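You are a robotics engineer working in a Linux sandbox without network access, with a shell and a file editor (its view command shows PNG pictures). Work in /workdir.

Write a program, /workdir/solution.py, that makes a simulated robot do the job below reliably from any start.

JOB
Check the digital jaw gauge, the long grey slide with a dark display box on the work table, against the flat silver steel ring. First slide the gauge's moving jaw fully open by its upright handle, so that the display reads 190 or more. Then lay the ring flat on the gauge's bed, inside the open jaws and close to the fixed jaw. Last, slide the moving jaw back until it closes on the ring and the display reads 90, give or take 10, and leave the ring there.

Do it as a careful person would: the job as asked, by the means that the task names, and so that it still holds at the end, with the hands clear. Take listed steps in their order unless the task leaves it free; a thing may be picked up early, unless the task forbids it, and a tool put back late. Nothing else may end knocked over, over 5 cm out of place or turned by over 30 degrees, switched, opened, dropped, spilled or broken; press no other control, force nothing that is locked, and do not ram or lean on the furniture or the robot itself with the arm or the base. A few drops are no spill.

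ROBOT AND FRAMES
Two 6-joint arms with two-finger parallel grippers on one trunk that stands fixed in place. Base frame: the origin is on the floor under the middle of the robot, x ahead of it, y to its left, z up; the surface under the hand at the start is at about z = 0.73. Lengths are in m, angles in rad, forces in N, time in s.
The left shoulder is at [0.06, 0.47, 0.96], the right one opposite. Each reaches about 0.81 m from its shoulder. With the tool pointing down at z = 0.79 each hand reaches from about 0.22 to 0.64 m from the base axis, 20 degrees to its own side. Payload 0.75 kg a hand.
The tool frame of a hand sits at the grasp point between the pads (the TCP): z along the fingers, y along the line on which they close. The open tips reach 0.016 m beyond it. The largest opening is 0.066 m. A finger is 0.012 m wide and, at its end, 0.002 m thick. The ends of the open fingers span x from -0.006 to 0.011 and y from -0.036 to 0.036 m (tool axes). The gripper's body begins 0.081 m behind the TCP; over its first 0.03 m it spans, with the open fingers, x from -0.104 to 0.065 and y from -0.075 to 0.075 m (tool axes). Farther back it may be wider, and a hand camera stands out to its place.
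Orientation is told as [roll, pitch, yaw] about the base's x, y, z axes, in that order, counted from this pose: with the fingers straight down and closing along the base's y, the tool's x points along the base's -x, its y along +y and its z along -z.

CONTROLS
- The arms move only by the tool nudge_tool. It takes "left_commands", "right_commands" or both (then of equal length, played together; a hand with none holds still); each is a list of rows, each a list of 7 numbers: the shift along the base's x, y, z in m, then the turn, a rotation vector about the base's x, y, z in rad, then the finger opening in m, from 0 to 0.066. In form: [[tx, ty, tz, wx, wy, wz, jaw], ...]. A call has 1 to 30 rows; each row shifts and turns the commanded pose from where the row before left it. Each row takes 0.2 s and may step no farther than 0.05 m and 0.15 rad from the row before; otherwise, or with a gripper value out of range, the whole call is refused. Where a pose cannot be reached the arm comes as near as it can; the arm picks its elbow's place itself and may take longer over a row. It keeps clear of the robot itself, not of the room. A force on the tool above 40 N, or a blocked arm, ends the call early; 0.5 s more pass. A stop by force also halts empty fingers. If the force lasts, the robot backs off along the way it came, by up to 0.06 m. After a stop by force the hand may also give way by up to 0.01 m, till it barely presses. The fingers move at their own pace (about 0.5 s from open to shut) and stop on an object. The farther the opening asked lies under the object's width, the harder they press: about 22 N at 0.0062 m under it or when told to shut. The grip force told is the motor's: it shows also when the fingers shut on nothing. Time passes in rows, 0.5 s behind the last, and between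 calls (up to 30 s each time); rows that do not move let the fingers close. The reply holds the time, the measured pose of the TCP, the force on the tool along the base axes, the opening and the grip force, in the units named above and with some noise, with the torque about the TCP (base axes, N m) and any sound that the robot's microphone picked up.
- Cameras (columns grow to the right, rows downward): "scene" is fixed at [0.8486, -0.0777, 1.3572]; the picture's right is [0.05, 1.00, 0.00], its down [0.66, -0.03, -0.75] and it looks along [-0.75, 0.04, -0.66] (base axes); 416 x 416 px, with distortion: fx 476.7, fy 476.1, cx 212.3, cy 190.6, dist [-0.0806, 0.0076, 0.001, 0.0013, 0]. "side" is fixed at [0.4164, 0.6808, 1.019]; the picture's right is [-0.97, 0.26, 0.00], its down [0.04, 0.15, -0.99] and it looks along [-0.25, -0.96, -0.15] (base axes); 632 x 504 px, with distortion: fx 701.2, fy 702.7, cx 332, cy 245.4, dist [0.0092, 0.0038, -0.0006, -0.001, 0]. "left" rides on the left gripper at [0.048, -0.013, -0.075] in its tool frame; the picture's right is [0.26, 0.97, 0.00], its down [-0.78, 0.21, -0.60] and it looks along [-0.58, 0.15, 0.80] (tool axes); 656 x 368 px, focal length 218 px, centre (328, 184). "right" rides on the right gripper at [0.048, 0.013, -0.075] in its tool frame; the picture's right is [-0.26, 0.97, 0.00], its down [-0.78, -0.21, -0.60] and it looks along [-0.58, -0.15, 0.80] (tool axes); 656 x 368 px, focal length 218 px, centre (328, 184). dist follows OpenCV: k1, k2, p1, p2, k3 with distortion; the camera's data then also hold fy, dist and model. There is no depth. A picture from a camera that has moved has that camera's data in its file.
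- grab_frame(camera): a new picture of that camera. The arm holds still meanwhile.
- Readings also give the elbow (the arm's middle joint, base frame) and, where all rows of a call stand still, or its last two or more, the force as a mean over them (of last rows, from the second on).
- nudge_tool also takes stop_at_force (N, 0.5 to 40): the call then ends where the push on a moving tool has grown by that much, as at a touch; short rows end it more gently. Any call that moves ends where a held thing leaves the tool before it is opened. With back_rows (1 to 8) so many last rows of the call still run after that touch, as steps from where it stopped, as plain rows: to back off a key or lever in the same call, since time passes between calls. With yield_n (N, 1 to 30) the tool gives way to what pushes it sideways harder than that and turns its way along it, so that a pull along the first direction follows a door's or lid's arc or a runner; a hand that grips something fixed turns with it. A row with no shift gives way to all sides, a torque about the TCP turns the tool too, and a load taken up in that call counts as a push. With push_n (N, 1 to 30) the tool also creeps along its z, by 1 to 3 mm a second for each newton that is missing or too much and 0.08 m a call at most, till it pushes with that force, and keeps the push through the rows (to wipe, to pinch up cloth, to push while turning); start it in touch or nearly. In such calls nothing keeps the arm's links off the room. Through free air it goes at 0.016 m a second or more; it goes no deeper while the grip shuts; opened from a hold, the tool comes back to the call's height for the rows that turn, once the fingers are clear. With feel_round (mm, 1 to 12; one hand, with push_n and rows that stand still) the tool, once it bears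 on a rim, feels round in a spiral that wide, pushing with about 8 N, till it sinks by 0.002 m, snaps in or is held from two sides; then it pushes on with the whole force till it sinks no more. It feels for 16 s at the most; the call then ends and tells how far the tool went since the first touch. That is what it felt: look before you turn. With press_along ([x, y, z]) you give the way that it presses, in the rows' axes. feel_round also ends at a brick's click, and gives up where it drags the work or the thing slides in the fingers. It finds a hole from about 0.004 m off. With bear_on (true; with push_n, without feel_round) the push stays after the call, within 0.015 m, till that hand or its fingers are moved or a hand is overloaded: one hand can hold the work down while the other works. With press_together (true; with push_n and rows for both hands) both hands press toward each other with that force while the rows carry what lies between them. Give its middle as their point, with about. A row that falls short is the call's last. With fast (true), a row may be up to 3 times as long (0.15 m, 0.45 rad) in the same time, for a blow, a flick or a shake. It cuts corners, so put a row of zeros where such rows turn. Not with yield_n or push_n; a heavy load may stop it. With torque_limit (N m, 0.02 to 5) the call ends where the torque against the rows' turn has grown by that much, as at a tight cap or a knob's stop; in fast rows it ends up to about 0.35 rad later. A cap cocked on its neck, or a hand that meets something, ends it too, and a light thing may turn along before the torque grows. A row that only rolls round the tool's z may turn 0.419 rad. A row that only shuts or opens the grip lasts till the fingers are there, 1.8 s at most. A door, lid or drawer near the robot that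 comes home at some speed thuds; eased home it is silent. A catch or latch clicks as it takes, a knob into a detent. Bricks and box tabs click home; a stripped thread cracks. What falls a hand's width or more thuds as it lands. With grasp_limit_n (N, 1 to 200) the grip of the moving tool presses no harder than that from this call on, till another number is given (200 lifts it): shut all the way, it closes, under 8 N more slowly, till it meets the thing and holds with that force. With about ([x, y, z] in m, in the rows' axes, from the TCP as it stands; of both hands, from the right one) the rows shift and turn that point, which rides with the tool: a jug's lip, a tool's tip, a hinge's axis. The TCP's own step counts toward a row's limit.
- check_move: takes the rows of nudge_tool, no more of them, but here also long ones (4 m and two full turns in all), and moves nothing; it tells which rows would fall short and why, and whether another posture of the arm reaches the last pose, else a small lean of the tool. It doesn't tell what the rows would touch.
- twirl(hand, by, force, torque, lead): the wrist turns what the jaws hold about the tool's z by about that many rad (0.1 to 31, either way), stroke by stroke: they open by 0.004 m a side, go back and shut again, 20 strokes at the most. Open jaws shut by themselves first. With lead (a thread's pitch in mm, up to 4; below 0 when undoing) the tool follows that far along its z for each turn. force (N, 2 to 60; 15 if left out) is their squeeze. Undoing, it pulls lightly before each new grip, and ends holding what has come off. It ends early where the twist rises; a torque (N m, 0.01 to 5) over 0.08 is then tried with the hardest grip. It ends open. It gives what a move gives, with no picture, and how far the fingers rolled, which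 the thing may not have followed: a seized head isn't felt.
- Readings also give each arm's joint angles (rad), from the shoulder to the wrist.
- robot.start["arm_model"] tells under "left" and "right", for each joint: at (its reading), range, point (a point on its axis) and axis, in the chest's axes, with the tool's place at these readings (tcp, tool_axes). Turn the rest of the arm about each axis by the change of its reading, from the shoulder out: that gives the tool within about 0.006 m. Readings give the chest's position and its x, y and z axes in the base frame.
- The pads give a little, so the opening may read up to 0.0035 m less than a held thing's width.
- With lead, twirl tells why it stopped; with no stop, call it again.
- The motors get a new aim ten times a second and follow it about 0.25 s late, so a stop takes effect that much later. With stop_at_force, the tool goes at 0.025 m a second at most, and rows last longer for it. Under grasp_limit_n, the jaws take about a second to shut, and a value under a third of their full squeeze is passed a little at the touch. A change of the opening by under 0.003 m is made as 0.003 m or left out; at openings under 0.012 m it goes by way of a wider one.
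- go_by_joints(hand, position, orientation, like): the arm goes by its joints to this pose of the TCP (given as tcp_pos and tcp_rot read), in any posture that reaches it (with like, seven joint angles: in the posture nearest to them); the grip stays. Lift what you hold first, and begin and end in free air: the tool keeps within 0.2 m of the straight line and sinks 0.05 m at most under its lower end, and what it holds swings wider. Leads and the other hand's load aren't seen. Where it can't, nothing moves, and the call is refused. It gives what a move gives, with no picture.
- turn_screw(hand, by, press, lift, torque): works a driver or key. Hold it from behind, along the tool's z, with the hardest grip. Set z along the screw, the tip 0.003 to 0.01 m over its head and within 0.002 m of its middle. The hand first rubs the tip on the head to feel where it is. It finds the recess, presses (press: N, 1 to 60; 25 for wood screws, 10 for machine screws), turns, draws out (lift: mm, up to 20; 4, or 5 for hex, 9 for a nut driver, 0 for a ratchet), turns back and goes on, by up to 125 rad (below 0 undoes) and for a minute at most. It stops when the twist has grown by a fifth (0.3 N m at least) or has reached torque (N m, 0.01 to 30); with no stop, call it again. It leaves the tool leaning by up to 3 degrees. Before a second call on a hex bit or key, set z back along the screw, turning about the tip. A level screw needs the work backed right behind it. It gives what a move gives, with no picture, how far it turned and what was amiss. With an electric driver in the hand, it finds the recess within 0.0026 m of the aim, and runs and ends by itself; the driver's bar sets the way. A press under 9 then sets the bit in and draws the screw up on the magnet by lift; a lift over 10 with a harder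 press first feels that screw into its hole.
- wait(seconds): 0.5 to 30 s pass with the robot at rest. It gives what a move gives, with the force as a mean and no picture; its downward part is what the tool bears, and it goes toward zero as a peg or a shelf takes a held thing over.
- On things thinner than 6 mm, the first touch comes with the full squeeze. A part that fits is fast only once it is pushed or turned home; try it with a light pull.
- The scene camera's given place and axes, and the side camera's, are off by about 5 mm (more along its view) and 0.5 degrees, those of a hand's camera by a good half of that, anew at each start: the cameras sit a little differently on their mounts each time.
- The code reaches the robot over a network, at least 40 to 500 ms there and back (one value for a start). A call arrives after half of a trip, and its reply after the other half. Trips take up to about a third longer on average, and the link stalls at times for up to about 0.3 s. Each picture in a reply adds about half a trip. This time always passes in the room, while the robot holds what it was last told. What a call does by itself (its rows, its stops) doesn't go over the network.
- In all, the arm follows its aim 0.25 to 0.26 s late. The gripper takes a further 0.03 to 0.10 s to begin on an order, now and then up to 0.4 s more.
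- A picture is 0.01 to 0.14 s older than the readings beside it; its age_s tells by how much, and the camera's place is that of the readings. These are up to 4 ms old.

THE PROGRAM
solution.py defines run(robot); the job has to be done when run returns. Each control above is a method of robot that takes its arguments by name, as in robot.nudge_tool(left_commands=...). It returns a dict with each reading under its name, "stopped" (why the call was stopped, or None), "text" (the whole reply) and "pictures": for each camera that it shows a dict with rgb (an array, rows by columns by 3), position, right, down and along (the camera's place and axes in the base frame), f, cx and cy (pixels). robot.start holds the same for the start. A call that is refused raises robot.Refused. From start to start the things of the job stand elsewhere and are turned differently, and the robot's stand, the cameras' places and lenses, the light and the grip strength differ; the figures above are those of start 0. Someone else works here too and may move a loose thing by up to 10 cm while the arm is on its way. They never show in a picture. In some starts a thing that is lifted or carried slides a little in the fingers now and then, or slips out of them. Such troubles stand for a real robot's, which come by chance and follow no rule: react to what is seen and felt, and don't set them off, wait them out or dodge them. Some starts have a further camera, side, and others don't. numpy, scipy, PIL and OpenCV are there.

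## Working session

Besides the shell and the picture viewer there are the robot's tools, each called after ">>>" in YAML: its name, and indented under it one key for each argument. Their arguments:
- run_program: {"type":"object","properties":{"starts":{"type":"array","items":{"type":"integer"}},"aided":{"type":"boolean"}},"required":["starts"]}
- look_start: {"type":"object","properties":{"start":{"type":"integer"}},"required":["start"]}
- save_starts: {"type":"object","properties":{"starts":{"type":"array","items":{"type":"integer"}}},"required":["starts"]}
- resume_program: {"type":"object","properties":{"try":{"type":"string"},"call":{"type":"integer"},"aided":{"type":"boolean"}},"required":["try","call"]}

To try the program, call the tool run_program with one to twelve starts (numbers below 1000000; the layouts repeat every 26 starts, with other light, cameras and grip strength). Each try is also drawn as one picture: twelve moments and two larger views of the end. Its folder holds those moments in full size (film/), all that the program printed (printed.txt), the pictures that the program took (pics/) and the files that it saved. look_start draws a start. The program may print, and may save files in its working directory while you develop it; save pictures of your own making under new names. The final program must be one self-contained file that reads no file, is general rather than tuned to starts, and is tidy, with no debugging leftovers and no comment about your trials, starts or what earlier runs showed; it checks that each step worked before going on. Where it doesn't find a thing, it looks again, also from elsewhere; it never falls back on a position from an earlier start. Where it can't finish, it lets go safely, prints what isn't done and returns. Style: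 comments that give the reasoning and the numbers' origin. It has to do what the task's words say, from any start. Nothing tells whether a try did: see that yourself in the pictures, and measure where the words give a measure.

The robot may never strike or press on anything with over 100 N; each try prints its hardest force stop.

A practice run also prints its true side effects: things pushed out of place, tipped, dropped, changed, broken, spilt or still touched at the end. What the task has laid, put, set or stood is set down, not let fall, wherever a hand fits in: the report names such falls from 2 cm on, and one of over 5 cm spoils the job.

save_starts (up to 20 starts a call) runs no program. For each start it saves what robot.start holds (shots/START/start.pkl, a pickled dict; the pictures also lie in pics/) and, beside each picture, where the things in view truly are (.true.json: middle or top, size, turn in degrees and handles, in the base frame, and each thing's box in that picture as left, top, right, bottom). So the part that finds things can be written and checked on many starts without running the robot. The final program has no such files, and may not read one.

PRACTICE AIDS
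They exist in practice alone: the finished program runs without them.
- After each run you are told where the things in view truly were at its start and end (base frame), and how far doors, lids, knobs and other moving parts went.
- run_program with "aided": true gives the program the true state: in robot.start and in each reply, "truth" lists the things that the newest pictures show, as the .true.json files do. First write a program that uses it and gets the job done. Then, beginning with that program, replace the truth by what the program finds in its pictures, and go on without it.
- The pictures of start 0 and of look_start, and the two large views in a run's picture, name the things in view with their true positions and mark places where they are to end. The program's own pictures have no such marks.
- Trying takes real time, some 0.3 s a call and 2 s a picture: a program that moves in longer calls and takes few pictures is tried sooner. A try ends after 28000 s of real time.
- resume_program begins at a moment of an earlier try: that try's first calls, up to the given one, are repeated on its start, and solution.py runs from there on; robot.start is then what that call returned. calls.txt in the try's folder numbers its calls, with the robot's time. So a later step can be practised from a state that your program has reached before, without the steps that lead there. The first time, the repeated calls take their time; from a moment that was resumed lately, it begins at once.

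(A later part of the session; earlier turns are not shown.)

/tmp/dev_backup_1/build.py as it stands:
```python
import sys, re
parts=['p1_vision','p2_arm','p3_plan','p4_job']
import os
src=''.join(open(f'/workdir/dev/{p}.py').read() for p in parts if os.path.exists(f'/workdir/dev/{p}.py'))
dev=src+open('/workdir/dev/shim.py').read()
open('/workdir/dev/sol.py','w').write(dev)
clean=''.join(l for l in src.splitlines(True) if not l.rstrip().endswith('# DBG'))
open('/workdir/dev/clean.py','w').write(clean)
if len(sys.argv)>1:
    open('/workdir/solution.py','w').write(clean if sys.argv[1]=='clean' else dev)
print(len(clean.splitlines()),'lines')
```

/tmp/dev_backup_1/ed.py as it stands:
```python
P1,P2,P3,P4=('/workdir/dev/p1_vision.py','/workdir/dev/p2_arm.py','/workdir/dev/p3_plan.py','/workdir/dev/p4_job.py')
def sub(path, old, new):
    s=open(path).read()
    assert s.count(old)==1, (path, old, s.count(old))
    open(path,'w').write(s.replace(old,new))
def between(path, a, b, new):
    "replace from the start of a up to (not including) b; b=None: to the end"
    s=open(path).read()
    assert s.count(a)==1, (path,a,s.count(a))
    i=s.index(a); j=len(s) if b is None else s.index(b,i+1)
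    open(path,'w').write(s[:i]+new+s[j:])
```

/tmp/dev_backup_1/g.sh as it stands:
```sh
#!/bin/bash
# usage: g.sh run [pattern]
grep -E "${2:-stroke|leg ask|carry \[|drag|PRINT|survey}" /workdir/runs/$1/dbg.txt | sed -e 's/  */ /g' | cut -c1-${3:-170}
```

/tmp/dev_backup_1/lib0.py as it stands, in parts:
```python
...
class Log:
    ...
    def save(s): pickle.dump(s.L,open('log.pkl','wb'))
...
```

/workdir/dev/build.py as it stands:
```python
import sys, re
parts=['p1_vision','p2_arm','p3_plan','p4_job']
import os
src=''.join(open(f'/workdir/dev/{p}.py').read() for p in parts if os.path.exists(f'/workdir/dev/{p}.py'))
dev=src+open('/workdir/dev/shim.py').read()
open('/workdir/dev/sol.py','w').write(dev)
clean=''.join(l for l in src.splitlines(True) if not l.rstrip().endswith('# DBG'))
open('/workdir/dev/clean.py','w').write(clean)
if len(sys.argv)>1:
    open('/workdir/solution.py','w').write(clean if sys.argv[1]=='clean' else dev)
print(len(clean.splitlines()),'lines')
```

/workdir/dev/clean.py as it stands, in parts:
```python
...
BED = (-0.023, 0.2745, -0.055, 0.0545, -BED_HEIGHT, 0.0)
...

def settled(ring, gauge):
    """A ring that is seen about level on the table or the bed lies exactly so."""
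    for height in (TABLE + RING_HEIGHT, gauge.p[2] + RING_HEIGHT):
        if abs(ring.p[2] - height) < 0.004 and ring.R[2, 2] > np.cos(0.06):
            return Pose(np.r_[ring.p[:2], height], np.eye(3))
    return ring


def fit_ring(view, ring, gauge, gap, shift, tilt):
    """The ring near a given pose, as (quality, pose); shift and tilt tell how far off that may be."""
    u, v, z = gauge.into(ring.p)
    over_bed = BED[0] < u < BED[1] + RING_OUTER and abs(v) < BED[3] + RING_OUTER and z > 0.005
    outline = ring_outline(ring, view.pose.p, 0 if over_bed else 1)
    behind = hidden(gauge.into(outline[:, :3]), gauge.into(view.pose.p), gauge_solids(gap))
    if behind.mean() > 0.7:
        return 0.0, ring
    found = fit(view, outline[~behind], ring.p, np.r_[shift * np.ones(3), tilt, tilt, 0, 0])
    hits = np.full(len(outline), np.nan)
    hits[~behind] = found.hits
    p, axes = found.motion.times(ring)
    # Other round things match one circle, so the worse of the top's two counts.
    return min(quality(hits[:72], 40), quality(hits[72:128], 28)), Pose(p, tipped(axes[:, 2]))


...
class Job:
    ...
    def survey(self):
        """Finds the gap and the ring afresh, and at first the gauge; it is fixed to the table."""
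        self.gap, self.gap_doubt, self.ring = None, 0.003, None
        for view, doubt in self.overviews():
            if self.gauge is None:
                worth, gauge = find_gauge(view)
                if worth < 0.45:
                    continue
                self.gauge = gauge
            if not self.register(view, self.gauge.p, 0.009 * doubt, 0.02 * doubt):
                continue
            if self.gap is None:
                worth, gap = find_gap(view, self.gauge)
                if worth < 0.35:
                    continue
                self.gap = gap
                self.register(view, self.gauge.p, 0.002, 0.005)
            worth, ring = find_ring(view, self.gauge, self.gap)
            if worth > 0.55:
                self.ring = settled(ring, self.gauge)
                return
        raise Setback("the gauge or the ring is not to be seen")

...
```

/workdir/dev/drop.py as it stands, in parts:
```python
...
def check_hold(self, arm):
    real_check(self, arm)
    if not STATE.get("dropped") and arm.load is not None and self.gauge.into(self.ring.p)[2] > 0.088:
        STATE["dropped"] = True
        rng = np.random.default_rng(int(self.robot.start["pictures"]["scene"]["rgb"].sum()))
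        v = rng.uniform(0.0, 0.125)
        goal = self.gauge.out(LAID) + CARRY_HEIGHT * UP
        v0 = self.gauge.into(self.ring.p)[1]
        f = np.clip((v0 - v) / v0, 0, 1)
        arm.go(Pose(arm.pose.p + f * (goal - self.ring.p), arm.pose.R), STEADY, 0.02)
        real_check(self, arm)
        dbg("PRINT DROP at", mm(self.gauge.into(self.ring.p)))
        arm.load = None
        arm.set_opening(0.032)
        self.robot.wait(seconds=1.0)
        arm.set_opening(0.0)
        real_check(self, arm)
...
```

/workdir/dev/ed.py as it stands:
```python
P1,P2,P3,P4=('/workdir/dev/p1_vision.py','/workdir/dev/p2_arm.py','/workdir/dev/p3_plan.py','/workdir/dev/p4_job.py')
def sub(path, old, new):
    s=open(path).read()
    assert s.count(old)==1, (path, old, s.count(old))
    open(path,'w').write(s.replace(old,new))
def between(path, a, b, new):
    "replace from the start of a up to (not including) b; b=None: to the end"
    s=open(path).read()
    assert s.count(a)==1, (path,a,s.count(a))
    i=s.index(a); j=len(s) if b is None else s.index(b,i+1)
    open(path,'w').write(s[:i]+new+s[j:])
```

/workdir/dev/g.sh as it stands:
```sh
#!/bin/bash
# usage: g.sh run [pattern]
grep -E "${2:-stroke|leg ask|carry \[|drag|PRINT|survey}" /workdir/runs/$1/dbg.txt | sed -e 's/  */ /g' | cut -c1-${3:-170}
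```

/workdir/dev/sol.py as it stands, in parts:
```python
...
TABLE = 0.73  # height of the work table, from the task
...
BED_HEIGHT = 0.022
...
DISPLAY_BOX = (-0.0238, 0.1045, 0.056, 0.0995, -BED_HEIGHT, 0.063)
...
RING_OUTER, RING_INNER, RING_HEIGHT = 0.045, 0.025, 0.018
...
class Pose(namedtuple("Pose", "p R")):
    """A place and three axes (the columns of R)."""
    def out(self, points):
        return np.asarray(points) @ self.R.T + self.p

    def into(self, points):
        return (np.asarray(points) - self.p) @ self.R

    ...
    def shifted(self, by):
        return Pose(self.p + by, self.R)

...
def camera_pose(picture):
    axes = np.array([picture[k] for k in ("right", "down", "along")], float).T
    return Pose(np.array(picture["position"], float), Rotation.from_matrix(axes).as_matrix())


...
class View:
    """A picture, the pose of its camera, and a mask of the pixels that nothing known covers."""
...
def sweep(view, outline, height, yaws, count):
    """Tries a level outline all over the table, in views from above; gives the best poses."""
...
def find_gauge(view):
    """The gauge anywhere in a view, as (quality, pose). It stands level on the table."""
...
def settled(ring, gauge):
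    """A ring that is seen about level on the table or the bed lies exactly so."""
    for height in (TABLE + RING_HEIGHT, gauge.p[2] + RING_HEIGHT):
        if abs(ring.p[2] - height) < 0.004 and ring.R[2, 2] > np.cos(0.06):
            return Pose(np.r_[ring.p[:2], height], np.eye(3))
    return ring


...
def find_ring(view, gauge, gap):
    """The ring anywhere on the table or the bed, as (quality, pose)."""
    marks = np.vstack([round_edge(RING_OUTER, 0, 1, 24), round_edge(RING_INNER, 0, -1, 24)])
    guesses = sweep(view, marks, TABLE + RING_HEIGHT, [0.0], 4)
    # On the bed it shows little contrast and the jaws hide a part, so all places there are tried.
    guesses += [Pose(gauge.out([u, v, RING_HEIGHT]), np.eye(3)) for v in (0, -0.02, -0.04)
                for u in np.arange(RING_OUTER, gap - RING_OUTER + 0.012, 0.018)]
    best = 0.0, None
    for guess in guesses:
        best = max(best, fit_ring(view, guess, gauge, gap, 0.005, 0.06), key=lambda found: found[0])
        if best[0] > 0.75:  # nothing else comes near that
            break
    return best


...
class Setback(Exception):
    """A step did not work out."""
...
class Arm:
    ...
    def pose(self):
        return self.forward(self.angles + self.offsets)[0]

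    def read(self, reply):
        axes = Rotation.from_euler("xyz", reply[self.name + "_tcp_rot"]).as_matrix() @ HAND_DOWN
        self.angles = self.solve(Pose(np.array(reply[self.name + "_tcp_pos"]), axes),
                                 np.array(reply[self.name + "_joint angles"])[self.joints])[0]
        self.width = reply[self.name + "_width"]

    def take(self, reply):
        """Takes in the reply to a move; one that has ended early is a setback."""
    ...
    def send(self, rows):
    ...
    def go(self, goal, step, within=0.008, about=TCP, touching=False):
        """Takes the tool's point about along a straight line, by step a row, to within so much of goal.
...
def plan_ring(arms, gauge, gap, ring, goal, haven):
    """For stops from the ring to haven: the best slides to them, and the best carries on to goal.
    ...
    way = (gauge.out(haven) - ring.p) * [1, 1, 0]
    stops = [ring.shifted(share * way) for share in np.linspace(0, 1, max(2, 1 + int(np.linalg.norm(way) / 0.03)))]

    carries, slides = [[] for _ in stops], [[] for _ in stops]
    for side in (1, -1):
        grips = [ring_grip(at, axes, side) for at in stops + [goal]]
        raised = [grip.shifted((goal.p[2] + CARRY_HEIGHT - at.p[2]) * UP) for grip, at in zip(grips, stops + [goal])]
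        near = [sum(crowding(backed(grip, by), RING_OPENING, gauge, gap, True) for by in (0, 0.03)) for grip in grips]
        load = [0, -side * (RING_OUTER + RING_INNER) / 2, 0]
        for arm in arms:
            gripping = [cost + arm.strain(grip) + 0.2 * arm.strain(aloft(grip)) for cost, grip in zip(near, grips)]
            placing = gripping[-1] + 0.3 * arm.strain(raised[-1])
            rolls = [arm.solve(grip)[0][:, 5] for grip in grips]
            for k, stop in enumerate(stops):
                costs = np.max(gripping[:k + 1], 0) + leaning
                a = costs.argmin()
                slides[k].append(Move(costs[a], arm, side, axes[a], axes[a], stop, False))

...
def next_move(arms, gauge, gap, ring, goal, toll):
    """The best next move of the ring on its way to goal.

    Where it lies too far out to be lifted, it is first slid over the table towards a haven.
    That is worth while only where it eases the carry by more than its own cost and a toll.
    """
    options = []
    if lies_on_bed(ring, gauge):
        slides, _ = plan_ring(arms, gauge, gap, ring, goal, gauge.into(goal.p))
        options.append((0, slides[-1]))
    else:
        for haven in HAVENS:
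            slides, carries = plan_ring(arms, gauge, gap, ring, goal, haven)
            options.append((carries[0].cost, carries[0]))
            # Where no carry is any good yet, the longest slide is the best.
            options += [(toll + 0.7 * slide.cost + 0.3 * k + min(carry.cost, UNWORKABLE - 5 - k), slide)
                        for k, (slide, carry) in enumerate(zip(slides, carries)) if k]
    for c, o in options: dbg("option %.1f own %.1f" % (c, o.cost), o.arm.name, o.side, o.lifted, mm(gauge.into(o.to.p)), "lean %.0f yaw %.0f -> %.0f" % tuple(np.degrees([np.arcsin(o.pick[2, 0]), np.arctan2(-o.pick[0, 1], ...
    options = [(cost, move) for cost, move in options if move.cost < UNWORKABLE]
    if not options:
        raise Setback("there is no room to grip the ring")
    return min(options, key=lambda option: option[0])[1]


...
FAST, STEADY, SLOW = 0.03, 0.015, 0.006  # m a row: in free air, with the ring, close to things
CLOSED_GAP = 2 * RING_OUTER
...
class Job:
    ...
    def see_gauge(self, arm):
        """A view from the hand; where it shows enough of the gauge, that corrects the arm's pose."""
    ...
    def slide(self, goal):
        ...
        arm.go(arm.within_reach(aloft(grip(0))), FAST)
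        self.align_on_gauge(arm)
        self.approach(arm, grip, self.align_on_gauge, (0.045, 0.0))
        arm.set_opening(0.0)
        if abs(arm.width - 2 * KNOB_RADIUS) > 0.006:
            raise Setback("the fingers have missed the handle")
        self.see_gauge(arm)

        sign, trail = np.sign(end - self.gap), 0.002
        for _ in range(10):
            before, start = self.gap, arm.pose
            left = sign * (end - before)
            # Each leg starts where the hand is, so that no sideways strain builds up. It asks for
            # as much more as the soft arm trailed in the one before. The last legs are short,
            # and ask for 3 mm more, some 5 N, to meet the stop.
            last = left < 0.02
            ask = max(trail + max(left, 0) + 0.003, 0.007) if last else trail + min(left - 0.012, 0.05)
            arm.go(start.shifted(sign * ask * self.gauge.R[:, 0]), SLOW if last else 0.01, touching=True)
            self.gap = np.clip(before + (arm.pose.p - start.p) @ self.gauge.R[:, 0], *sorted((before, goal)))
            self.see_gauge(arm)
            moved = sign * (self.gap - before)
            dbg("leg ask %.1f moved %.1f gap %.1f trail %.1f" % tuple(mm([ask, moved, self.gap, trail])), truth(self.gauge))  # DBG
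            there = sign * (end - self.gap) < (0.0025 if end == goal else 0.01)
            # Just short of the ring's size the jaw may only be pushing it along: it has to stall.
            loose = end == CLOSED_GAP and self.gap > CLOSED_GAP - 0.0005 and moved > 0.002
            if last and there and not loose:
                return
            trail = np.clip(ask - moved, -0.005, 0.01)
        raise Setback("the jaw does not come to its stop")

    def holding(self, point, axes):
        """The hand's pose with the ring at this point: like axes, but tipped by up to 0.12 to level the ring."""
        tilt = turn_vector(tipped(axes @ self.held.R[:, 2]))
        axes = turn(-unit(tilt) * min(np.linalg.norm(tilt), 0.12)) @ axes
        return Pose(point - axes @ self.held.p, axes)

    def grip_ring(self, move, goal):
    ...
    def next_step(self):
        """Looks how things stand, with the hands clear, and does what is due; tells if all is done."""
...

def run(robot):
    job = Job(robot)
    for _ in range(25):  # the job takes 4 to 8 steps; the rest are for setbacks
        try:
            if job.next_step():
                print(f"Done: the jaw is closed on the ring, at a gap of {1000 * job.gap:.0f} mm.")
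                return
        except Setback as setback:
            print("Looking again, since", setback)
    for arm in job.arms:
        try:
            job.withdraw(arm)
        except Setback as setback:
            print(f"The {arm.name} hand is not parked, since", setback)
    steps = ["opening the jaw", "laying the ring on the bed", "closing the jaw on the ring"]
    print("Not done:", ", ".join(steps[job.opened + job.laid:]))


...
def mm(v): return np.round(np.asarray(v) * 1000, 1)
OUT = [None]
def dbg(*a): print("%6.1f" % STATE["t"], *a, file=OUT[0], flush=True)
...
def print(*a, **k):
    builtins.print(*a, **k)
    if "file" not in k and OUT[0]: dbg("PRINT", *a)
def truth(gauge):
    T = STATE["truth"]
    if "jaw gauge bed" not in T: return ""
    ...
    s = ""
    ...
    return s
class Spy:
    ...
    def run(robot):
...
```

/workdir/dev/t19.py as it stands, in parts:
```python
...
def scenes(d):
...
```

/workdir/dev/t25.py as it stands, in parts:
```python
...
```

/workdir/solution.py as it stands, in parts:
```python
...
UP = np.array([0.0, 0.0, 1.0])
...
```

```bash
cd /workdir/dev && python3 - <<'E'
from ed import *
sub(P2, '''        self.width = reply[self.name + "_width"]
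''', '''        self.width = reply[self.name + "_width"]
        self.force = np.linalg.norm(reply[self.name + "_wrist_force"])
''')
between(P4, "        sign, trail = np.sign(end - self.gap), 0.002", "    def holding(self", '''        sign, trail = np.sign(end - self.gap), 0.002
        for _ in range(10):
            before, start, force = self.gap, arm.pose, arm.force
            left = sign * (end - before)
            # Each leg starts where the hand is, so that no sideways strain builds up. It asks for
            # as much more as the soft arm trailed in the one before. The last legs are short,
            # and ask for 3 mm more, some 5 N, to meet the stop.
            last = left < 0.02
            ask = max(trail + max(left, 0) + 0.003, 0.006) if last else trail + min(left - 0.012, 0.05)
            arm.go(start.shifted(sign * ask * self.gauge.R[:, 0]), SLOW if last else 0.01, touching=True)
            self.gap = np.clip(before + (arm.pose.p - start.p) @ self.gauge.R[:, 0], *sorted((before, goal)))
            self.see_gauge(arm)
            moved = sign * (self.gap - before)
            dbg("leg ask %.1f moved %.1f gap %.1f trail %.1f" % tuple(mm([ask, moved, self.gap, trail])), truth(self.gauge))  # DBG
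            trail = np.clip(ask - moved, -0.005, 0.01)
            there = sign * (end - self.gap) < (0.0025 if end == goal else 0.01)
            # At the ring's size the jaw may still be pushing it along. It has closed on it
            # when it stalls, or when the push has grown by more than the joints' friction varies.
            loose = end == CLOSED_GAP and self.gap > end - 0.0005 and moved > 0.002 and arm.force < force + 5
            if last and there and not loose:
                break
        else:
            raise Setback("the jaw does not come to its stop")
        # The fingers open while the arm still leans that way, lest it draw the jaw back.
        arm.opening = arm.width + 0.025
        arm.send(np.zeros((2, 6)))

''')
# ring on the display box
sub(P1, '''    """A ring that is seen about level on the table or the bed lies exactly so."""
    for height in (TABLE + RING_HEIGHT, gauge.p[2] + RING_HEIGHT):
        if abs(ring.p[2] - height) < 0.004 and ring.R[2, 2] > np.cos(0.06):
            return Pose(np.r_[ring.p[:2], height], np.eye(3))
''', '''    """A ring that is seen about level on the table, the bed or the display box lies exactly so."""
    for height in TABLE + RING_HEIGHT + np.array([0, BED_HEIGHT, BED_HEIGHT + DISPLAY_BOX[5]]):
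        if abs(ring.p[2] - height) < 0.005 and ring.R[2, 2] > np.cos(0.06):
            return Pose(np.r_[ring.p[:2], height], np.eye(3))
''')
sub(P1, '''    """The ring anywhere on the table or the bed, as (quality, pose)."""''', '''    """The ring anywhere on the table or the bed, or fallen onto the display box, as (quality, pose)."""''')
sub(P1, '''                for u in np.arange(RING_OUTER, gap - RING_OUTER + 0.012, 0.018)]
''', '''                for u in np.arange(RING_OUTER, gap - RING_OUTER + 0.012, 0.018)]
    guesses += sweep(view, marks, gauge.p[2] + DISPLAY_BOX[5] + RING_HEIGHT, [0.0], 2)
''')
sub(P3, '''        load = [0, -side * (RING_OUTER + RING_INNER) / 2, 0]
''', '''        # From the top of the display box the ring needs next to no raising.
        load = None if ring.p[2] > goal.p[2] + 0.04 else [0, -side * (RING_OUTER + RING_INNER) / 2, 0]
''')
sub(P3, '''        options.append((0, slides[-1]))
    else:
''', '''        options.append((0, slides[-1]))
    elif ring.p[2] > TABLE + RING_HEIGHT + 0.005:  # it has fallen onto something
        _, carries = plan_ring(arms, gauge, gap, ring, goal, gauge.into(ring.p))
        options.append((0, carries[0]))
    else:
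''')
between(P4, "def run(robot):", "    for arm in job.arms:\n        try:", '''def run(robot):
    job, setbacks = Job(robot), 0
    for _ in range(25):  # the job takes 4 to 8 steps; the rest are for setbacks
        try:
            if job.next_step():
                print(f"Done: the jaw is closed on the ring, at a gap of {1000 * job.gap:.0f} mm.")
                return
            setbacks = 0
        except Setback as setback:
            print("Looking again, since", setback)
            setbacks += 1
            if setbacks == 8:  # in a row: more tries will not help
                break
''')
sub('/workdir/dev/drop.py', "v = rng.uniform(0.0, 0.125)", "v = rng.uniform(0.074, 0.088)")
sub('/workdir/dev/drop.py', "        arm.go(Pose(arm.pose.p + f * (goal - self.ring.p), arm.pose.R), STEADY, 0.02)\n", "        to = self.gauge.out([rng.uniform(0.03, 0.08), v, 0.1])\n        arm.go(Pose(arm.pose.p + to - self.ring.p, arm.pose.R), STEADY, 0.02)\n")
E
python3 build.py dev && cat drop.py >> ../solution.py
cd /workdir && export OMP_NUM_THREADS=1 && cat > dev/t26.py <<'E'
import sys,pickle,time,numpy as np
sys.path.insert(0,'/workdir/dev')
import sol as S
S.OUT[0]=open('/dev/null','w')
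for s in (1,3,4,11,14):
    L=pickle.load(open(f'/workdir/runs/021_start{s}/log.pkl','rb'))
    pics=[r['pictures']['scene'] for n,k,r in L if n=='grab_frame' and k['camera']=='scene']
    v=S.View(pics[0],S.camera_pose(pics[0])); q,g=S.find_gauge(v)
    v=S.View(pics[-1],S.camera_pose(pics[-1]))
    t=time.time(); q,r=S.find_ring(v,g,0.2)
    print(s,round(q,2),S.mm(g.into(r.p)),S.mm(r.R[:2,2]),round(time.time()-t,1))
E
python3 dev/t26.py
```

```text
1249 lines
1 0.29 [74.7 18.8 21.4] [17.4 -8.3] 2.3
3 0.95 [69.6 63.3 79.8] [-9.5 -8.8] 2.3
4 0.37 [-170.8   25.3   80.7] [-18.9   4.9] 2.4
11 0.91 [79.2 82.  80.3] [8.7 1.3] 2.3
14 0.36 [56.4  5.6 80.2] [ 52.3 -51.5] 2.4
```

```bash
cd /workdir/dev && python3 - <<'E'
from ed import *
between(P1, "    # On the bed it shows little contrast and the jaws hide a part", "    best = 0.0, None\n    for guess in guesses", '''    # On the gauge it shows little contrast and the jaws hide a part, so all places there are tried.
    places = [(u, v, 0) for v in (0, -0.02, -0.04) for u in np.arange(RING_OUTER, gap - RING_OUTER + 0.012, 0.018)]
    places += [(u, v, DISPLAY_BOX[5]) for v in (0.066, 0.086) for u in np.arange(*DISPLAY_BOX[:2], 0.018)]
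    guesses += [Pose(gauge.out(place) + RING_HEIGHT * UP, np.eye(3)) for place in places]
''')
E
python3 build.py dev && cat drop.py >> ../solution.py; cd /workdir; export OMP_NUM_THREADS=1; python3 dev/t26.py
```

```text
1249 lines
1 0.29 [74.7 18.8 21.4] [17.4 -8.3] 3.5
3 0.95 [67.7 61.5 83.9] [-20.   -2.6] 2.6
4 0.23 [64.8 66.6 81.7] [-41.2 -10.8] 3.5
11 0.91 [80.  76.8 84.9] [-1.7 -4.1] 2.6
14 0.34 [79.5 17.5 24.8] [ 9.6 -7.1] 3.4
```

>>> run_program:
  starts: [3,11,8,14]
  aided: true

```text
start 3: the program ran to its end; ended at 204 s after 123 calls; force stops 1, the hardest at 40 N; side effects: none; picture: runs/023_start3/film.png
truly, at the start (base frame, m): sliding gauge jaw middle [0.499, -0.148, 0.782], slid to 0.19 (shut 0.0, open 0.2); ring gauge middle [0.274, -0.126, 0.739], turned -89.0 degrees; jaw gauge bed top [0.491, -0.117, 0.752], turned 103.0 degrees; aluminium blank middle [0.344, -0.318, 0.801], turned 90.0 degrees; nylon blank middle [0.367, -0.413, 0.801], turned 90.0 degrees; digital kitchen scale middle [0.375, 0.246, 0.739], turned 103.0 degrees; blank tray middle [0.414, -0.402, 0.745], turned 103.0 degrees; aluminium blank middle [0.389, -0.509, 0.801], turned 90.0 degrees; digital kitchen scale tare button middle [0.446, 0.319, 0.749], slid to -0.0 (shut 0.0, open 0.002); stepped pin middle [0.579, 0.253, 0.792], turned 90.0 degrees; aluminium blank middle [0.661, 0.036, 0.793], turned 90.0 degrees; stepped pin middle [0.67, 0.171, 0.792], turned 90.0 degrees; chip brush middle [0.178, 0.343, 0.738], turned -177.0 degrees; steel v-block middle [0.657, -0.386, 0.758], turned 107.0 degrees; brass slug middle [0.666, -0.117, 0.75], turned 90.0 degrees; steel slug middle [0.752, -0.22, 0.755], turned 90.0 degrees
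truly, at the end (base frame, m): sliding gauge jaw middle [0.48, -0.071, 0.782], slid to 0.1104 (shut 0.0, open 0.2); ring gauge middle [0.491, -0.128, 0.761], turned -112.0 degrees; jaw gauge bed top [0.491, -0.117, 0.752], turned 103.0 degrees; nylon blank middle [0.367, -0.413, 0.801], turned 90.0 degrees; aluminium blank middle [0.389, -0.509, 0.801], turned 90.0 degrees; aluminium blank middle [0.344, -0.318, 0.801], turned 90.0 degrees; blank tray middle [0.414, -0.402, 0.745], turned 103.0 degrees; rubber stamp middle [0.452, 0.49, 0.769], turned 103.0 degrees; chip brush middle [0.178, 0.343, 0.738], turned -177.0 degrees; ink pad middle [0.391, 0.619, 0.738], turned 103.0 degrees; digital kitchen scale tare button middle [0.446, 0.319, 0.749], slid to -0.0 (shut 0.0, open 0.002); digital kitchen scale middle [0.375, 0.246, 0.739], turned 103.0 degrees; green parts bin middle [0.466, -0.667, 0.765], turned 105.0 degrees
truly, parts that move: sliding gauge jaw slides from 0 (shut) to 200 (open) mm: 190 at the start, -0 to 190 on the way, 110.4 at the end; digital kitchen scale tare button slides from 0 (shut) to 2 (open) mm: -0 at the start, -0 to -0 on the way, -0 at the end; small spray bottle trigger turns from 0 (shut) to 20 (open) degrees: -0 at the start, -0 to -0 on the way, -0 at the end
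Looking again, since the ring is not in the fingers
Looking again, since stopped in row 2 (right hand): the force on the tool passed its limit at 40 N (the readings are from after the stop); the commanded pose is now the measured one
Done: the jaw is closed on the ring, at a gap of 91 mm.

start 11: the program ran to its end; ended at 255 s after 141 calls; force stops 0; side effects: none; picture: runs/023_start11/film.png
truly, at the start (base frame, m): sliding gauge jaw middle [0.549, -0.148, 0.782], slid to 0.19 (shut 0.0, open 0.2); ring gauge middle [0.305, -0.086, 0.739], turned -89.0 degrees; jaw gauge bed top [0.541, -0.117, 0.752], turned 103.0 degrees; aluminium blank middle [0.394, -0.318, 0.801], turned 90.0 degrees; nylon blank middle [0.417, -0.413, 0.801], turned 90.0 degrees; blank tray middle [0.464, -0.402, 0.745], turned 103.0 degrees; aluminium blank middle [0.439, -0.509, 0.801], turned 90.0 degrees; digital kitchen scale middle [0.425, 0.246, 0.739], turned 103.0 degrees; steel v-block middle [0.707, -0.386, 0.758], turned 107.0 degrees; stepped pin middle [0.629, 0.253, 0.792], turned 90.0 degrees; chip brush middle [0.228, 0.343, 0.738], turned -177.0 degrees; brass slug middle [0.716, -0.117, 0.75], turned 90.0 degrees; aluminium blank middle [0.711, 0.036, 0.793], turned 90.0 degrees
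truly, at the end (base frame, m): sliding gauge jaw middle [0.531, -0.073, 0.782], slid to 0.1131 (shut 0.0, open 0.2); ring gauge middle [0.546, -0.128, 0.761], turned -92.0 degrees; jaw gauge bed top [0.541, -0.117, 0.752], turned 103.0 degrees; nylon blank middle [0.417, -0.413, 0.801], turned 90.0 degrees; aluminium blank middle [0.439, -0.509, 0.801], turned 90.0 degrees; aluminium blank middle [0.394, -0.318, 0.801], turned 90.0 degrees; chip brush middle [0.228, 0.343, 0.738], turned -177.0 degrees; blank tray middle [0.464, -0.402, 0.745], turned 103.0 degrees; rubber stamp middle [0.502, 0.49, 0.769], turned 103.0 degrees; ink pad middle [0.441, 0.619, 0.738], turned 103.0 degrees; digital kitchen scale middle [0.425, 0.246, 0.739], turned 103.0 degrees; green parts bin middle [0.516, -0.667, 0.765], turned 105.0 degrees
truly, parts that move: sliding gauge jaw slides from 0 (shut) to 200 (open) mm: 190 at the start, -0 to 190 on the way, 113.1 at the end; small spray bottle trigger turns from 0 (shut) to 20 (open) degrees: -0 at the start, -0 to -0 on the way, -0 at the end; digital kitchen scale tare button slides from 0 (shut) to 2 (open) mm: -0 at the start, -0 to -0 on the way, -0 at the end
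Looking again, since the ring is not in the fingers
Done: the jaw is closed on the ring, at a gap of 87 mm.

start 8: the program ran to its end; ended at 296 s after 188 calls; force stops 0; side effects: none; picture: runs/023_start8/film.png
truly, at the start (base frame, m): sliding gauge jaw middle [0.449, -0.048, 0.782], slid to 0.19 (shut 0.0, open 0.2); ring gauge middle [0.267, 0.037, 0.739], turned 90.0 degrees; jaw gauge bed top [0.441, -0.017, 0.752], turned 103.0 degrees; aluminium blank middle [0.294, -0.218, 0.801], turned 90.0 degrees; nylon blank middle [0.317, -0.313, 0.801], turned 90.0 degrees; digital kitchen scale middle [0.325, 0.346, 0.739], turned 103.0 degrees; blank tray middle [0.364, -0.302, 0.745], turned 103.0 degrees; aluminium blank middle [0.339, -0.409, 0.801], turned 90.0 degrees; aluminium blank middle [0.611, 0.136, 0.793], turned 90.0 degrees; stepped pin middle [0.529, 0.353, 0.792], turned 90.0 degrees; digital kitchen scale tare button middle [0.396, 0.419, 0.749], slid to -0.0 (shut 0.0, open 0.002); stepped pin middle [0.62, 0.271, 0.792], turned 90.0 degrees; brass slug middle [0.616, -0.017, 0.75], turned 90.0 degrees; steel v-block middle [0.607, -0.286, 0.758], turned 107.0 degrees
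truly, at the end (base frame, m): sliding gauge jaw middle [0.431, 0.028, 0.782], slid to 0.1113 (shut 0.0, open 0.2); ring gauge middle [0.445, -0.027, 0.761], turned 83.0 degrees; jaw gauge bed top [0.441, -0.017, 0.752], turned 103.0 degrees; aluminium blank middle [0.339, -0.409, 0.801], turned 90.0 degrees; nylon blank middle [0.317, -0.313, 0.801], turned 90.0 degrees; digital kitchen scale middle [0.325, 0.346, 0.739], turned 103.0 degrees; green parts bin middle [0.416, -0.567, 0.765], turned 105.0 degrees; aluminium blank middle [0.294, -0.218, 0.801], turned 90.0 degrees; stepped pin middle [0.529, 0.353, 0.792], turned 90.0 degrees; blank tray middle [0.364, -0.302, 0.745], turned 103.0 degrees; marker pen middle [0.553, 0.646, 0.739], turned 163.0 degrees
truly, parts that move: sliding gauge jaw slides from 0 (shut) to 200 (open) mm: 190 at the start, -0 to 191.5 on the way, 111.3 at the end; digital kitchen scale tare button slides from 0 (shut) to 2 (open) mm: -0 at the start, -0 to -0 on the way, -0 at the end
Looking again, since the ring is not where it was
Looking again, since the left arm cannot reach
The carry was held up: stopped in row 17 (left hand): the held thing left the tool; the commanded pose is now the measured one
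Looking again, since the ring is not in the fingers
Done: the jaw is closed on the ring, at a gap of 89 mm.

start 14: the program ran to its end; ended at 158 s after 72 calls; force stops 0; side effects: ring gauge tipped; picture: runs/023_start14/film.png
truly, at the start (base frame, m): sliding gauge jaw middle [0.499, -0.198, 0.782], slid to 0.19 (shut 0.0, open 0.2); ring gauge middle [0.252, -0.099, 0.739], turned 0.0 degrees; jaw gauge bed top [0.491, -0.167, 0.752], turned 103.0 degrees; aluminium blank middle [0.344, -0.368, 0.801], turned 90.0 degrees; nylon blank middle [0.367, -0.463, 0.801], turned 90.0 degrees; blank tray middle [0.414, -0.452, 0.745], turned 103.0 degrees; aluminium blank middle [0.389, -0.559, 0.801], turned 90.0 degrees; digital kitchen scale middle [0.375, 0.196, 0.739], turned 103.0 degrees; brass slug middle [0.666, -0.167, 0.75], turned 90.0 degrees; digital kitchen scale tare button middle [0.446, 0.269, 0.749], slid to -0.0 (shut 0.0, open 0.002); steel v-block middle [0.657, -0.436, 0.758], turned 107.0 degrees; stepped pin middle [0.579, 0.203, 0.792], turned 90.0 degrees; chip brush middle [0.178, 0.293, 0.738], turned -177.0 degrees
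truly, at the end (base frame, m): sliding gauge jaw middle [0.455, -0.013, 0.782], slid to -0.0 (shut 0.0, open 0.2); ring gauge middle [0.458, -0.173, 0.794], turned -16.0 degrees; jaw gauge bed top [0.491, -0.167, 0.752], turned 103.0 degrees; nylon blank middle [0.367, -0.463, 0.801], turned 90.0 degrees; aluminium blank middle [0.344, -0.368, 0.801], turned 90.0 degrees; aluminium blank middle [0.389, -0.559, 0.801], turned 90.0 degrees; rubber stamp middle [0.452, 0.44, 0.769], turned 103.0 degrees; blank tray middle [0.414, -0.452, 0.745], turned 103.0 degrees; ink pad middle [0.391, 0.569, 0.738], turned 103.0 degrees; chip brush middle [0.178, 0.293, 0.738], turned -177.0 degrees; digital kitchen scale tare button middle [0.446, 0.269, 0.749], slid to -0.0 (shut 0.0, open 0.002); digital kitchen scale middle [0.375, 0.196, 0.739], turned 103.0 degrees; green parts bin middle [0.466, -0.717, 0.765], turned 105.0 degrees; marker pen middle [0.603, 0.496, 0.739], turned 163.0 degrees
truly, parts that move: sliding gauge jaw slides from 0 (shut) to 200 (open) mm: 190 at the start, -0 to 191.7 on the way, -0 at the end; digital kitchen scale tare button slides from 0 (shut) to 2 (open) mm: -0 at the start, -0 to -0 on the way, -0 at the end; small spray bottle trigger turns from 0 (shut) to 20 (open) degrees: -0 at the start, -0 to -0 on the way, -0 at the end
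Looking again, since the ring is not in the fingers
Looking again, since the gauge or the ring is not to be seen
Done: the jaw is closed on the ring, at a gap of 201 mm.
```

```bash
cd /workdir && for s in 3 11 8 14; do echo "== $s"; dev/g.sh 023_start$s "DROP|survey ring|#.*stopped|carry \[|PRINT Look" 150 | sed -e 's/\] \[[^]]*\] tilt \[[^]]*\] gap [0-9.]*/]/' -e 's/the force on the tool.*//' | awk -v s=$s '/DROP/{p=1} s==8{p=1} p' | cut -c1-120 | head -24; done; python3 dev/t25.py 023
```

```text
== 3
 82.6 PRINT DROP at [ 47.9 79.7 107.2]
 90.2 PRINT Looking again, since the ring is not in the fingers
 98.0 survey ring q 0.92 [44. 78.5 89.5] TRUE ring [46.2 82.1 81. ] tilt 0 gap 200.0
 125.7 carry [-8.1 83.6 63.3] M 1.12
 128.1 carry [-6. 81.7 82.2] M 1.12
 130.7 carry [-2. 7.7 93.9] M 1.31
 133.7 carry [ 7.2 -0.3 62.3] M 1.33
 136.6 carry [ 6.8 -1.8 34.4] M 1.35
 139.2 carry [-4. 1.6 8.2] M 1.34
 156.0 survey ring q 0.63 [49.3 1.7 20.8] TRUE ring [49.4 2.3 18. ] tilt 0 gap 200.0
 190.1 #114 right [0.485, -0.0685, 0.8314] F [-2.2, -2.1, 0.0] w 0.0252 21.1 stopped in row 2 (right hand): 
 190.1 PRINT Looking again, since stopped in row 2 (right hand): 
 203.8 survey ring q 0.73 [43. 0.6 23.6] TRUE ring [44.3 2.5 18. ] tilt 0 gap 89.6
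== 11
 136.5 PRINT DROP at [ 49.4 84.2 108.9]
 144.7 PRINT Looking again, since the ring is not in the fingers
 152.8 survey ring q 0.88 [47.2 80.7 87.2] TRUE ring [44.4 87.6 81. ] tilt 0 gap 200.0
 184.0 carry [-9.7 87.9 66.2] M 1.17
 186.6 carry [-9.6 86.3 82.2] M 1.16
 189.7 carry [-3.1 9.1 86. ] M 1.34
 192.8 carry [ 6. -1.1 58.6] M 1.38
 196.0 carry [ 4.3 0.2 29.3] M 1.38
 198.7 carry [ 2.4 -3.5 9.4] M 1.39
 214.8 survey ring q 0.87 [56. 0.2 15. ] TRUE ring [56.3 -3.4 18. ] tilt 0 gap 200.0
 254.1 survey ring q 0.88 [44. -1.3 17.9] TRUE ring [43.2 -2.4 18. ] tilt 0 gap 86.9
== 8
 8.1 survey ring q 0.92 [148.7 159.3 -4.8] TRUE ring [146.8 157.4 -4. ] tilt 0 gap 10.0
 41.6 survey ring q 0.94 [148.8 159.3 -4.8] TRUE ring [146.8 157.4 -4. ] tilt 0 gap 77.1
 74.6 survey ring q 0.92 [148.5 159.1 -4.7] TRUE ring [146.8 157.4 -4. ] tilt 0 gap 200.0
 92.4 PRINT Looking again, since the ring is not where it was
 100.6 survey ring q 0.90 [148.4 219.4 -2.9] TRUE ring [146.6 219. -4. ] tilt 0 gap 200.0
 127.8 carry [ 93.7 221.2 -22. ] M 1.09
 130.5 carry [ 83.2 177.9 -16.6] M 1.13
 135.1 PRINT Looking again, since the left arm cannot reach
 165.5 survey ring q 0.94 [174.9 172.5 -4.7] TRUE ring [173.4 170.7 -4. ] tilt 0 gap 200.0
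 191.7 carry [120. 174.4 -21.6] M 1.05
 193.4 carry [118. 171.8 -8.6] M 1.05
 198.0 #120 left [0.2867, 0.0494, 0.8647] F [-3.0, 5.7, -2.4] w 0.0 24.0 stopped in row 17 (left hand): the held thing l
 198.0 PRINT Looking again, since the ring is not in the fingers
 207.9 survey ring q 0.97 [186.4 143. -3.9] TRUE ring [185.4 142.3 -4. ] tilt 0 gap 200.0
 232.2 carry [130.8 145. -21.6] M 0.99
 233.8 carry [127.5 143.7 -8.7] M 0.99
 238.2 carry [124.9 141.2 85.1] M 0.96
 241.3 carry [54. 23.2 83.6] M 1.23
 243.3 carry [11. 4.2 87.8] M 1.35
 245.7 carry [ 5.5 0.5 53.7] M 1.38
 248.1 carry [ 6.1 -2.5 24.6] M 1.37
 250.3 carry [-0.6 1.3 8. ] M 1.38
 264.3 survey ring q 0.90 [57.1 0.6 16.6] TRUE ring [56.7 -1.4 18. ] tilt 0 gap 200.0
 295.9 survey ring q 0.88 [45. -0.3 16.8] TRUE ring [44.4 -1.6 18. ] tilt 0 gap 88.7
== 14
 96.5 PRINT DROP at [ 68.4 79. 108.1]
 105.2 PRINT Looking again, since the ring is not in the fingers
 112.8 survey ring q 0.25 [52.7 67. 83.4] TRUE ring [56.6 33.5 51. ] tilt 61 gap 200.0
 126.7 survey ring q 0.20 [ 407.7 -239.8 -4.3] TRUE ring [56.6 33.5 51. ] tilt 61 gap 200.0
 138.6 survey ring q 0.22 [ 56.8 -10.7 17.7] TRUE ring [56.6 33.5 51. ] tilt 61 gap 200.0
 157.8 survey ring q 0.29 [63.5 78.7 74.6] TRUE ring [56.6 33.5 51. ] tilt 61 gap 200.0
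 157.8 PRINT Looking again, since the gauge or the ring is not to be seen
start11 a43 m42.7 g103.8/103.7 F23 | a17 m16.4 g87.4/87.2 F28 end 86.9
start14  end 200.0
_start3 a38 m43.7 g101.1/97.0 F30 | a9 m8.8 g92.3/89.6 F33 | STOP end 89.6
_start8 a52 m48.4 g102.2/102.4 F22 | a18 m13.2 g89.0/88.7 F31 end 88.7
```

```bash
cd /workdir && export OMP_NUM_THREADS=1 && python3 - <<'E'
import pickle,numpy as np
np.set_printoptions(linewidth=200,suppress=True,precision=1)
for d,n in (('020_start51',51),('023_start8',120),('022_start64',99),('018_start36',91),('020_start48',81)):
    L=pickle.load(open(f'runs/{d}/log.pkl','rb'))
    k=[v for kk,v in L[n][1].items() if 'commands' in kk][0]; k=np.array(k)
    h='left' if 'left_commands' in L[n][1] else 'right'
    prev=[l for l in L[:n] if l[0]=='nudge_tool'][-2:]
    print(d,len(k),'rows; dz mm',k[:,2]*1000, 'max dxy',np.abs(k[:,:2]).max()*1000,'max turn',np.abs(k[:,3:6]).max()*1000)
    print('   t',[p[2]['time_s'] for p in prev],L[n][2]['time_s'],'z',[p[2][h+'_tcp_pos'][2] for p in prev],L[n][2][h+'_tcp_pos'][2],'grip',prev[-1][2][h+'_finger_force'], [l for l in L[n][2]['text'].split('\n') if 'ound' in l or 'heard' in l])
E
grep -B12 "left arm cannot reach" runs/023_start8/dbg.txt | sed -e 's/  */ /g' | grep -E "held|carry|#|follow" | cut -c1-200; grep option runs/023_start8/dbg.txt | awk '$1>99 && $1<102' | sort -k3,3n | head -3
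```

```text
020_start51 17 rows; dz mm [6.2 5.8 8.3 5.9 5.9 5.9 5.9 5.9 5.9 5.9 5.9 5.9 5.9 5.9 5.9 5.9 0. ] max dxy 3.412395621333303 max turn 8.750679566443218
   t [73.3, 74.8] 79.5 z [0.7463, 0.7587] 0.861 grip 32.4 []
023_start8 17 rows; dz mm [6.6 5.8 5.8 7.5 5.8 5.8 5.8 5.8 5.8 5.8 5.8 5.8 5.8 5.8 5.8 5.8 0. ] max dxy 2.3275225562953694 max turn 5.17393421494237
   t [191.7, 193.4] 198.0 z [0.7467, 0.7593] 0.8647 grip 32.8 []
022_start64 18 rows; dz mm [ 1.5  5.8  5.8  5.8  5.8  5.8 11.3  5.8  5.8  5.8  5.8  5.8  5.8  5.8  5.8  5.8  5.8  0. ] max dxy 6.124692223385381 max turn 18.374282203076895
   t [149.7, 151.6] 154.1 z [0.7483, 0.7564] 0.7958 grip 33.3 []
018_start36 17 rows; dz mm [ 6.1  5.9 10.4  5.9  5.9  5.9  5.9  5.9  5.9  5.9  5.9  5.9  5.9  5.9  5.9  5.9  0. ] max dxy 5.3667711702063965 max turn 14.910429274041283
   t [160.0, 162.0] 165.0 z [0.7481, 0.7606] 0.8085 grip 24.9 []
020_start48 4 rows; dz mm [6.9 3.7 3.7 0. ] max dxy 0.7378946918818463 max turn 6.135792230477851
   t [156.4, 158.6] 161.2 z [0.7413, 0.7571] 0.7752 grip 33.2 []
 130.5 #80 left [0.2533, 0.0579, 0.7596] F [-10.4, 15.1, -1.1] w 0.0202 33.3
 130.5 follow left 8 way [-1 1 -1 -1 1 -1] short [ 4.7 3.9 7.5 7.6 -0.8 -6.3] fric [ 5. 21.3 5.8 2.2 3.6 5.5] droop [ -2.6 -25.2 -7.3 1.7 4.4 3.8] err [-4.7 1. -2.8 3.2 10.7 -5.6] True
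 130.5 #81 grab_frame {'camera': 'left'}
 130.5 held [ 3.3 34.2 9.5] [-408.3 7. -912.8] w 20.2
 130.5 carry [ 83.2 177.9 -16.6] M 1.13
 135.1 #82 left [0.2549, 0.059, 0.8568] F [0.8, -2.1, -15.4] w 0.0202 33.6
 135.1 follow left 17 way [-1 -1 -1 -1 1 1] short [ 2.8 -8.7 5.3 4.3 -1.8 -7.1] fric [ 5. 21.3 5.8 2.2 3.6 5.5] droop [ -0.7 -23.6 -4.3 4.8 4.1 1.2] err [-2. -0.7 2.9 -9. 0.3 -7. ] True
 135.1 #83 grab_frame {'camera': 'left'}
 135.1 held [ 3.2 34.5 9.6] [-402. 12.4 -915.6] w 20.2
 100.6 option 10.3 own 10.3 left 1 True [55. -2. 18.] lean -25 yaw -180 -> -130
 100.6 option 10.3 own 10.3 left 1 True [55. -2. 18.] lean -25 yaw -180 -> -130
 100.6 option 11.4 own 4.2 left 1 False [217.1 156.1  -4. ] lean -25 yaw -180 -> -180
```

```bash
cd /workdir && awk '$1>=135 && $1<160' runs/023_start8/dbg.txt | sed -e 's/  */ /g' | grep -v "follow\|#" | cut -c1-150 | head -30; sed -n '/def carry/,/def set_down/p' dev/p4_job.py | tail -22
```

```text
 135.1 register q 0.00 n 0 move [0. 0. 0.] [0. 0. 0.] doubt [ 5.3 5.3 5.3 29.7 29.7 29.7 0. ] gap 200.8 TRUE ring [139.7 171.3 98. ] tilt 1 gap 200.0
 135.1 ring q 0.77 [138.9 175.1 97.9] tilt [ 9.4 -19.3] moved [-0.1 -0.3 -0.1] TRUE ring [139.7 171.3 98. ] tilt 1 gap 200.0
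 135.1 held [ 3.2 34.5 9.6] [-402. 12.4 -915.6] w 20.2
 135.1 PRINT Looking again, since the left arm cannot reach
 136.7 set down [ -0.4 3.9 -12.9]
 137.9 set down [ -0.6 4.6 -14. ]
 139.1 set down [ -0.6 3.6 -12.1]
 140.3 set down [ -0.1 4.2 -12.8]
 141.5 set down [ -0.8 4.8 -11.9]
 142.8 set down [ -0.9 4.7 -13.1]
 144.0 set down [ -0.4 4. -10.9]
 145.2 set down [-0.2 2.5 -6.5]
 146.5 set down [ 0.6 0.4 -5.9]
 147.8 set down [ 0.3 -0.3 -2.3]
 149.0 set down [ 0.5 -0.4 -0.1]
                point, axes, step = goal + CARRY_HEIGHT * UP + short * inwards, move.place, STEADY
            else:
                # Just off the table at first, and out from under the slab.
                point, axes, step = self.ring.p + 0.012 * UP, move.pick, SLOW
                point[0] = max(point[0], SLAB[1] + RING_OUTER + 0.02)
                if self.ring.p[2] > TABLE + RING_HEIGHT + 0.005:
                    point[2] = goal[2] + CARRY_HEIGHT
            try:
                arm.go(self.holding(point, axes), step, 0.012, self.held.p)
            except Setback as setback:
                print("The carry was held up:", setback)
                self.check_hold(arm)
                arm.lift_limit -= 0.03  # the ring is still there, so it may have been too much for the shoulder
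            else:
                self.check_hold(arm)
        else:
            raise Setback("the ring does not come into place")
        self.set_down(arm)
        self.check_hold(arm)
        self.drag(arm, goal, move.place, 0.007)

    def set_down(self, arm):
```

```bash
cd /workdir/dev && python3 - <<'E'
from ed import *
between(P1, "def settled(ring, gauge):", "def fit_ring(", '''def settled(ring, gauge, eye):
    """A ring that is seen about level on the display box, the bed or the table lies exactly so.

    A picture tells the way to it far better than the distance, so it is moved along the line of sight.
    """
    for u0, u1, v0, v1, _, top in (DISPLAY_BOX, BED, (-9, 9, -9, 9, -9, -BED_HEIGHT)):
        height = gauge.p[2] + top + RING_HEIGHT
        place = eye + (ring.p - eye) * (height - eye[2]) / (ring.p[2] - eye[2])
        u, v, _ = gauge.into(place)
        if u0 < u < u1 and v0 < v < v1 and abs(ring.p[2] - height) < 0.015 and ring.R[2, 2] > np.cos(0.1):
            return Pose(place, np.eye(3))
    return ring


''')
sub(P4, "settled(ring, self.gauge)", "settled(ring, self.gauge, view.pose.p)")
E
python3 build.py dev; cat t19.py; cat t20.py
```

```text
1255 lines
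# replays the scene surveys of logged runs: gap and ring against the truth
import sys,glob; sys.path.insert(0,'/workdir/dev')
from sol import *
import sol
sol.dbg=lambda *a:None
def scenes(d):
    L=pickle.load(open(d+'/log.pkl','rb')); T={}
    for n,kw,rep in L:
        for t in rep.get('truth') or []: T[t['name']]=t
        if n=='grab_frame' and kw['camera']=='scene': yield L[0][2],rep['pictures']['scene'],dict(T)
if __name__=='__main__':
    out=[]
    for d in sorted(sum([glob.glob(f'/workdir/runs/{a}') for a in sys.argv[1:]],[])):
        for k,(s,p,T) in enumerate(scenes(d)): out.append((d[-11:],k,p,T))
    pickle.dump(out,open('/workdir/dev/scenes.pkl','wb')); print(len(out))
import sys,glob; sys.path.insert(0,'/workdir/dev')
from sol import *
import sol
sol.dbg=lambda *a:None
from common import gframe
S=pickle.load(open('/workdir/dev/scenes.pkl','rb'))
res=[]
for d,k,p,T in S[int(sys.argv[1])::int(sys.argv[2])]:
    j=Job.__new__(Job); j.gap=j.ring=None; j.gap_doubt=0.003; o,A=gframe(T); j.gauge=Pose(o,A)
    v=View(p,camera_pose(p)); j.register(v,o,0.0045,0.01)
    w,j.gap=find_gap(v,j.gauge); j.register(v,o,0.002,0.005)
    true=0.2-T['sliding gauge jaw']['now']; t=time.process_time()
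    q,r=find_ring(v,j.gauge,j.gap); t=time.process_time()-t
    e=r.p-T['ring gauge']['centre']-0.009*UP
    res.append([w,1000*(j.gap-true),q,*(1000*e),np.linalg.norm(r.R[:2,2]),t])
    if w<0.42 or q<0.72 or np.abs(e).max()>0.004: print(d,k,np.round(res[-1],2))
res=np.array(res); print('min',res.min(0).round(2),'\nmax',res.max(0).round(2))
```

```bash
cd /workdir && export OMP_NUM_THREADS=1 && python3 dev/t19.py '022_*' '023_start3' '023_start11' '021_start2' '021_start7' '020_*' && sed -i 's/^    e=r.p-T/    raw=r; r=settled(r,j.gauge,v.pose.p); e=r.p-T/; s/np.linalg.norm(r.R\[:2,2\]),t\])/np.linalg.norm(raw.R[:2,2]),1000*(raw.p[2]-r.p[2])])/' dev/t20.py && (python3 dev/t20.py 0 2 > /tmp/a.txt & python3 dev/t20.py 1 2 > /tmp/b.txt; wait; cat /tmp/a.txt /tmp/b.txt)
```

```text
152
020_start50 4 [ 0.58  1.13  0.49 -0.2   0.79  0.    0.01  3.26]
/023_start3 3 [ 0.53  0.9   0.63 -0.42  0.87  0.    0.01  2.77]
min [ 0.42 -2.82  0.49 -2.1  -0.71 -0.    0.   -5.51] 
max [0.73 1.21 0.98 0.8  3.03 0.   0.03 6.27]
020_start50 5 [ 0.61  0.77  0.64 -0.46  0.34  0.    0.02  5.22]
min [ 0.46 -2.64  0.64 -2.59 -0.37 -0.    0.   -5.85] 
max [0.76 1.42 0.98 0.65 2.68 0.   0.03 8.57]
```

```bash
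cd /workdir && dev/g.sh 020_start50 "survey" 140 | tail -7; python3 - <<'E'
import pickle,numpy as np
from PIL import Image
S=pickle.load(open('/workdir/dev/scenes.pkl','rb'))
ims=[Image.fromarray(p['rgb']).crop((100,170,340,410)).resize((480,480),Image.LANCZOS) for d,k,p,T in S if (d,k) in (('020_start50',4),('020_start50',5),('/023_start3',3))]
W=Image.new('RGB',(480*len(ims),480))
for i,im in enumerate(ims): W.paste(im,(480*i,0))
W.save('/workdir/dev/a.png')
E
```

```text
 127.6 survey gap q 0.57 200.0
 127.6 survey ring q 0.91 [ 56. 170.5 -5.1] [ 0.2815 -0.1123 0.7469] tilt [ 9.1 -1.9] gap 201.1 TRUE ring [ 53.9 168.6 -4. ] tilt 0 gap 200.
 187.6 survey gap q 0.58 200.0
 187.6 survey ring q 0.49 [50.5 -0.1 21.2] [ 0.4489 -0.0787 0.7732] tilt [9.5 2.6] gap 201.1 TRUE ring [51.1 0.9 18. ] tilt 0 gap 200.0
 198.4 survey ring q 0.80 [49.5 0.4 14.9] [ 0.4486 -0.0798 0.7669] tilt [ 9.6 12.6] gap 199.4 TRUE ring [51.1 0.9 18. ] tilt 0 gap 200.0
 233.8 survey gap q 0.61 90.0
 233.8 survey ring q 0.64 [42.9 -1.1 23.2] [ 0.4515 -0.0858 0.7752] tilt [12.8 9.6] gap 90.6 TRUE ring [44.8 0.3 18. ] tilt 0 gap 89.9
```

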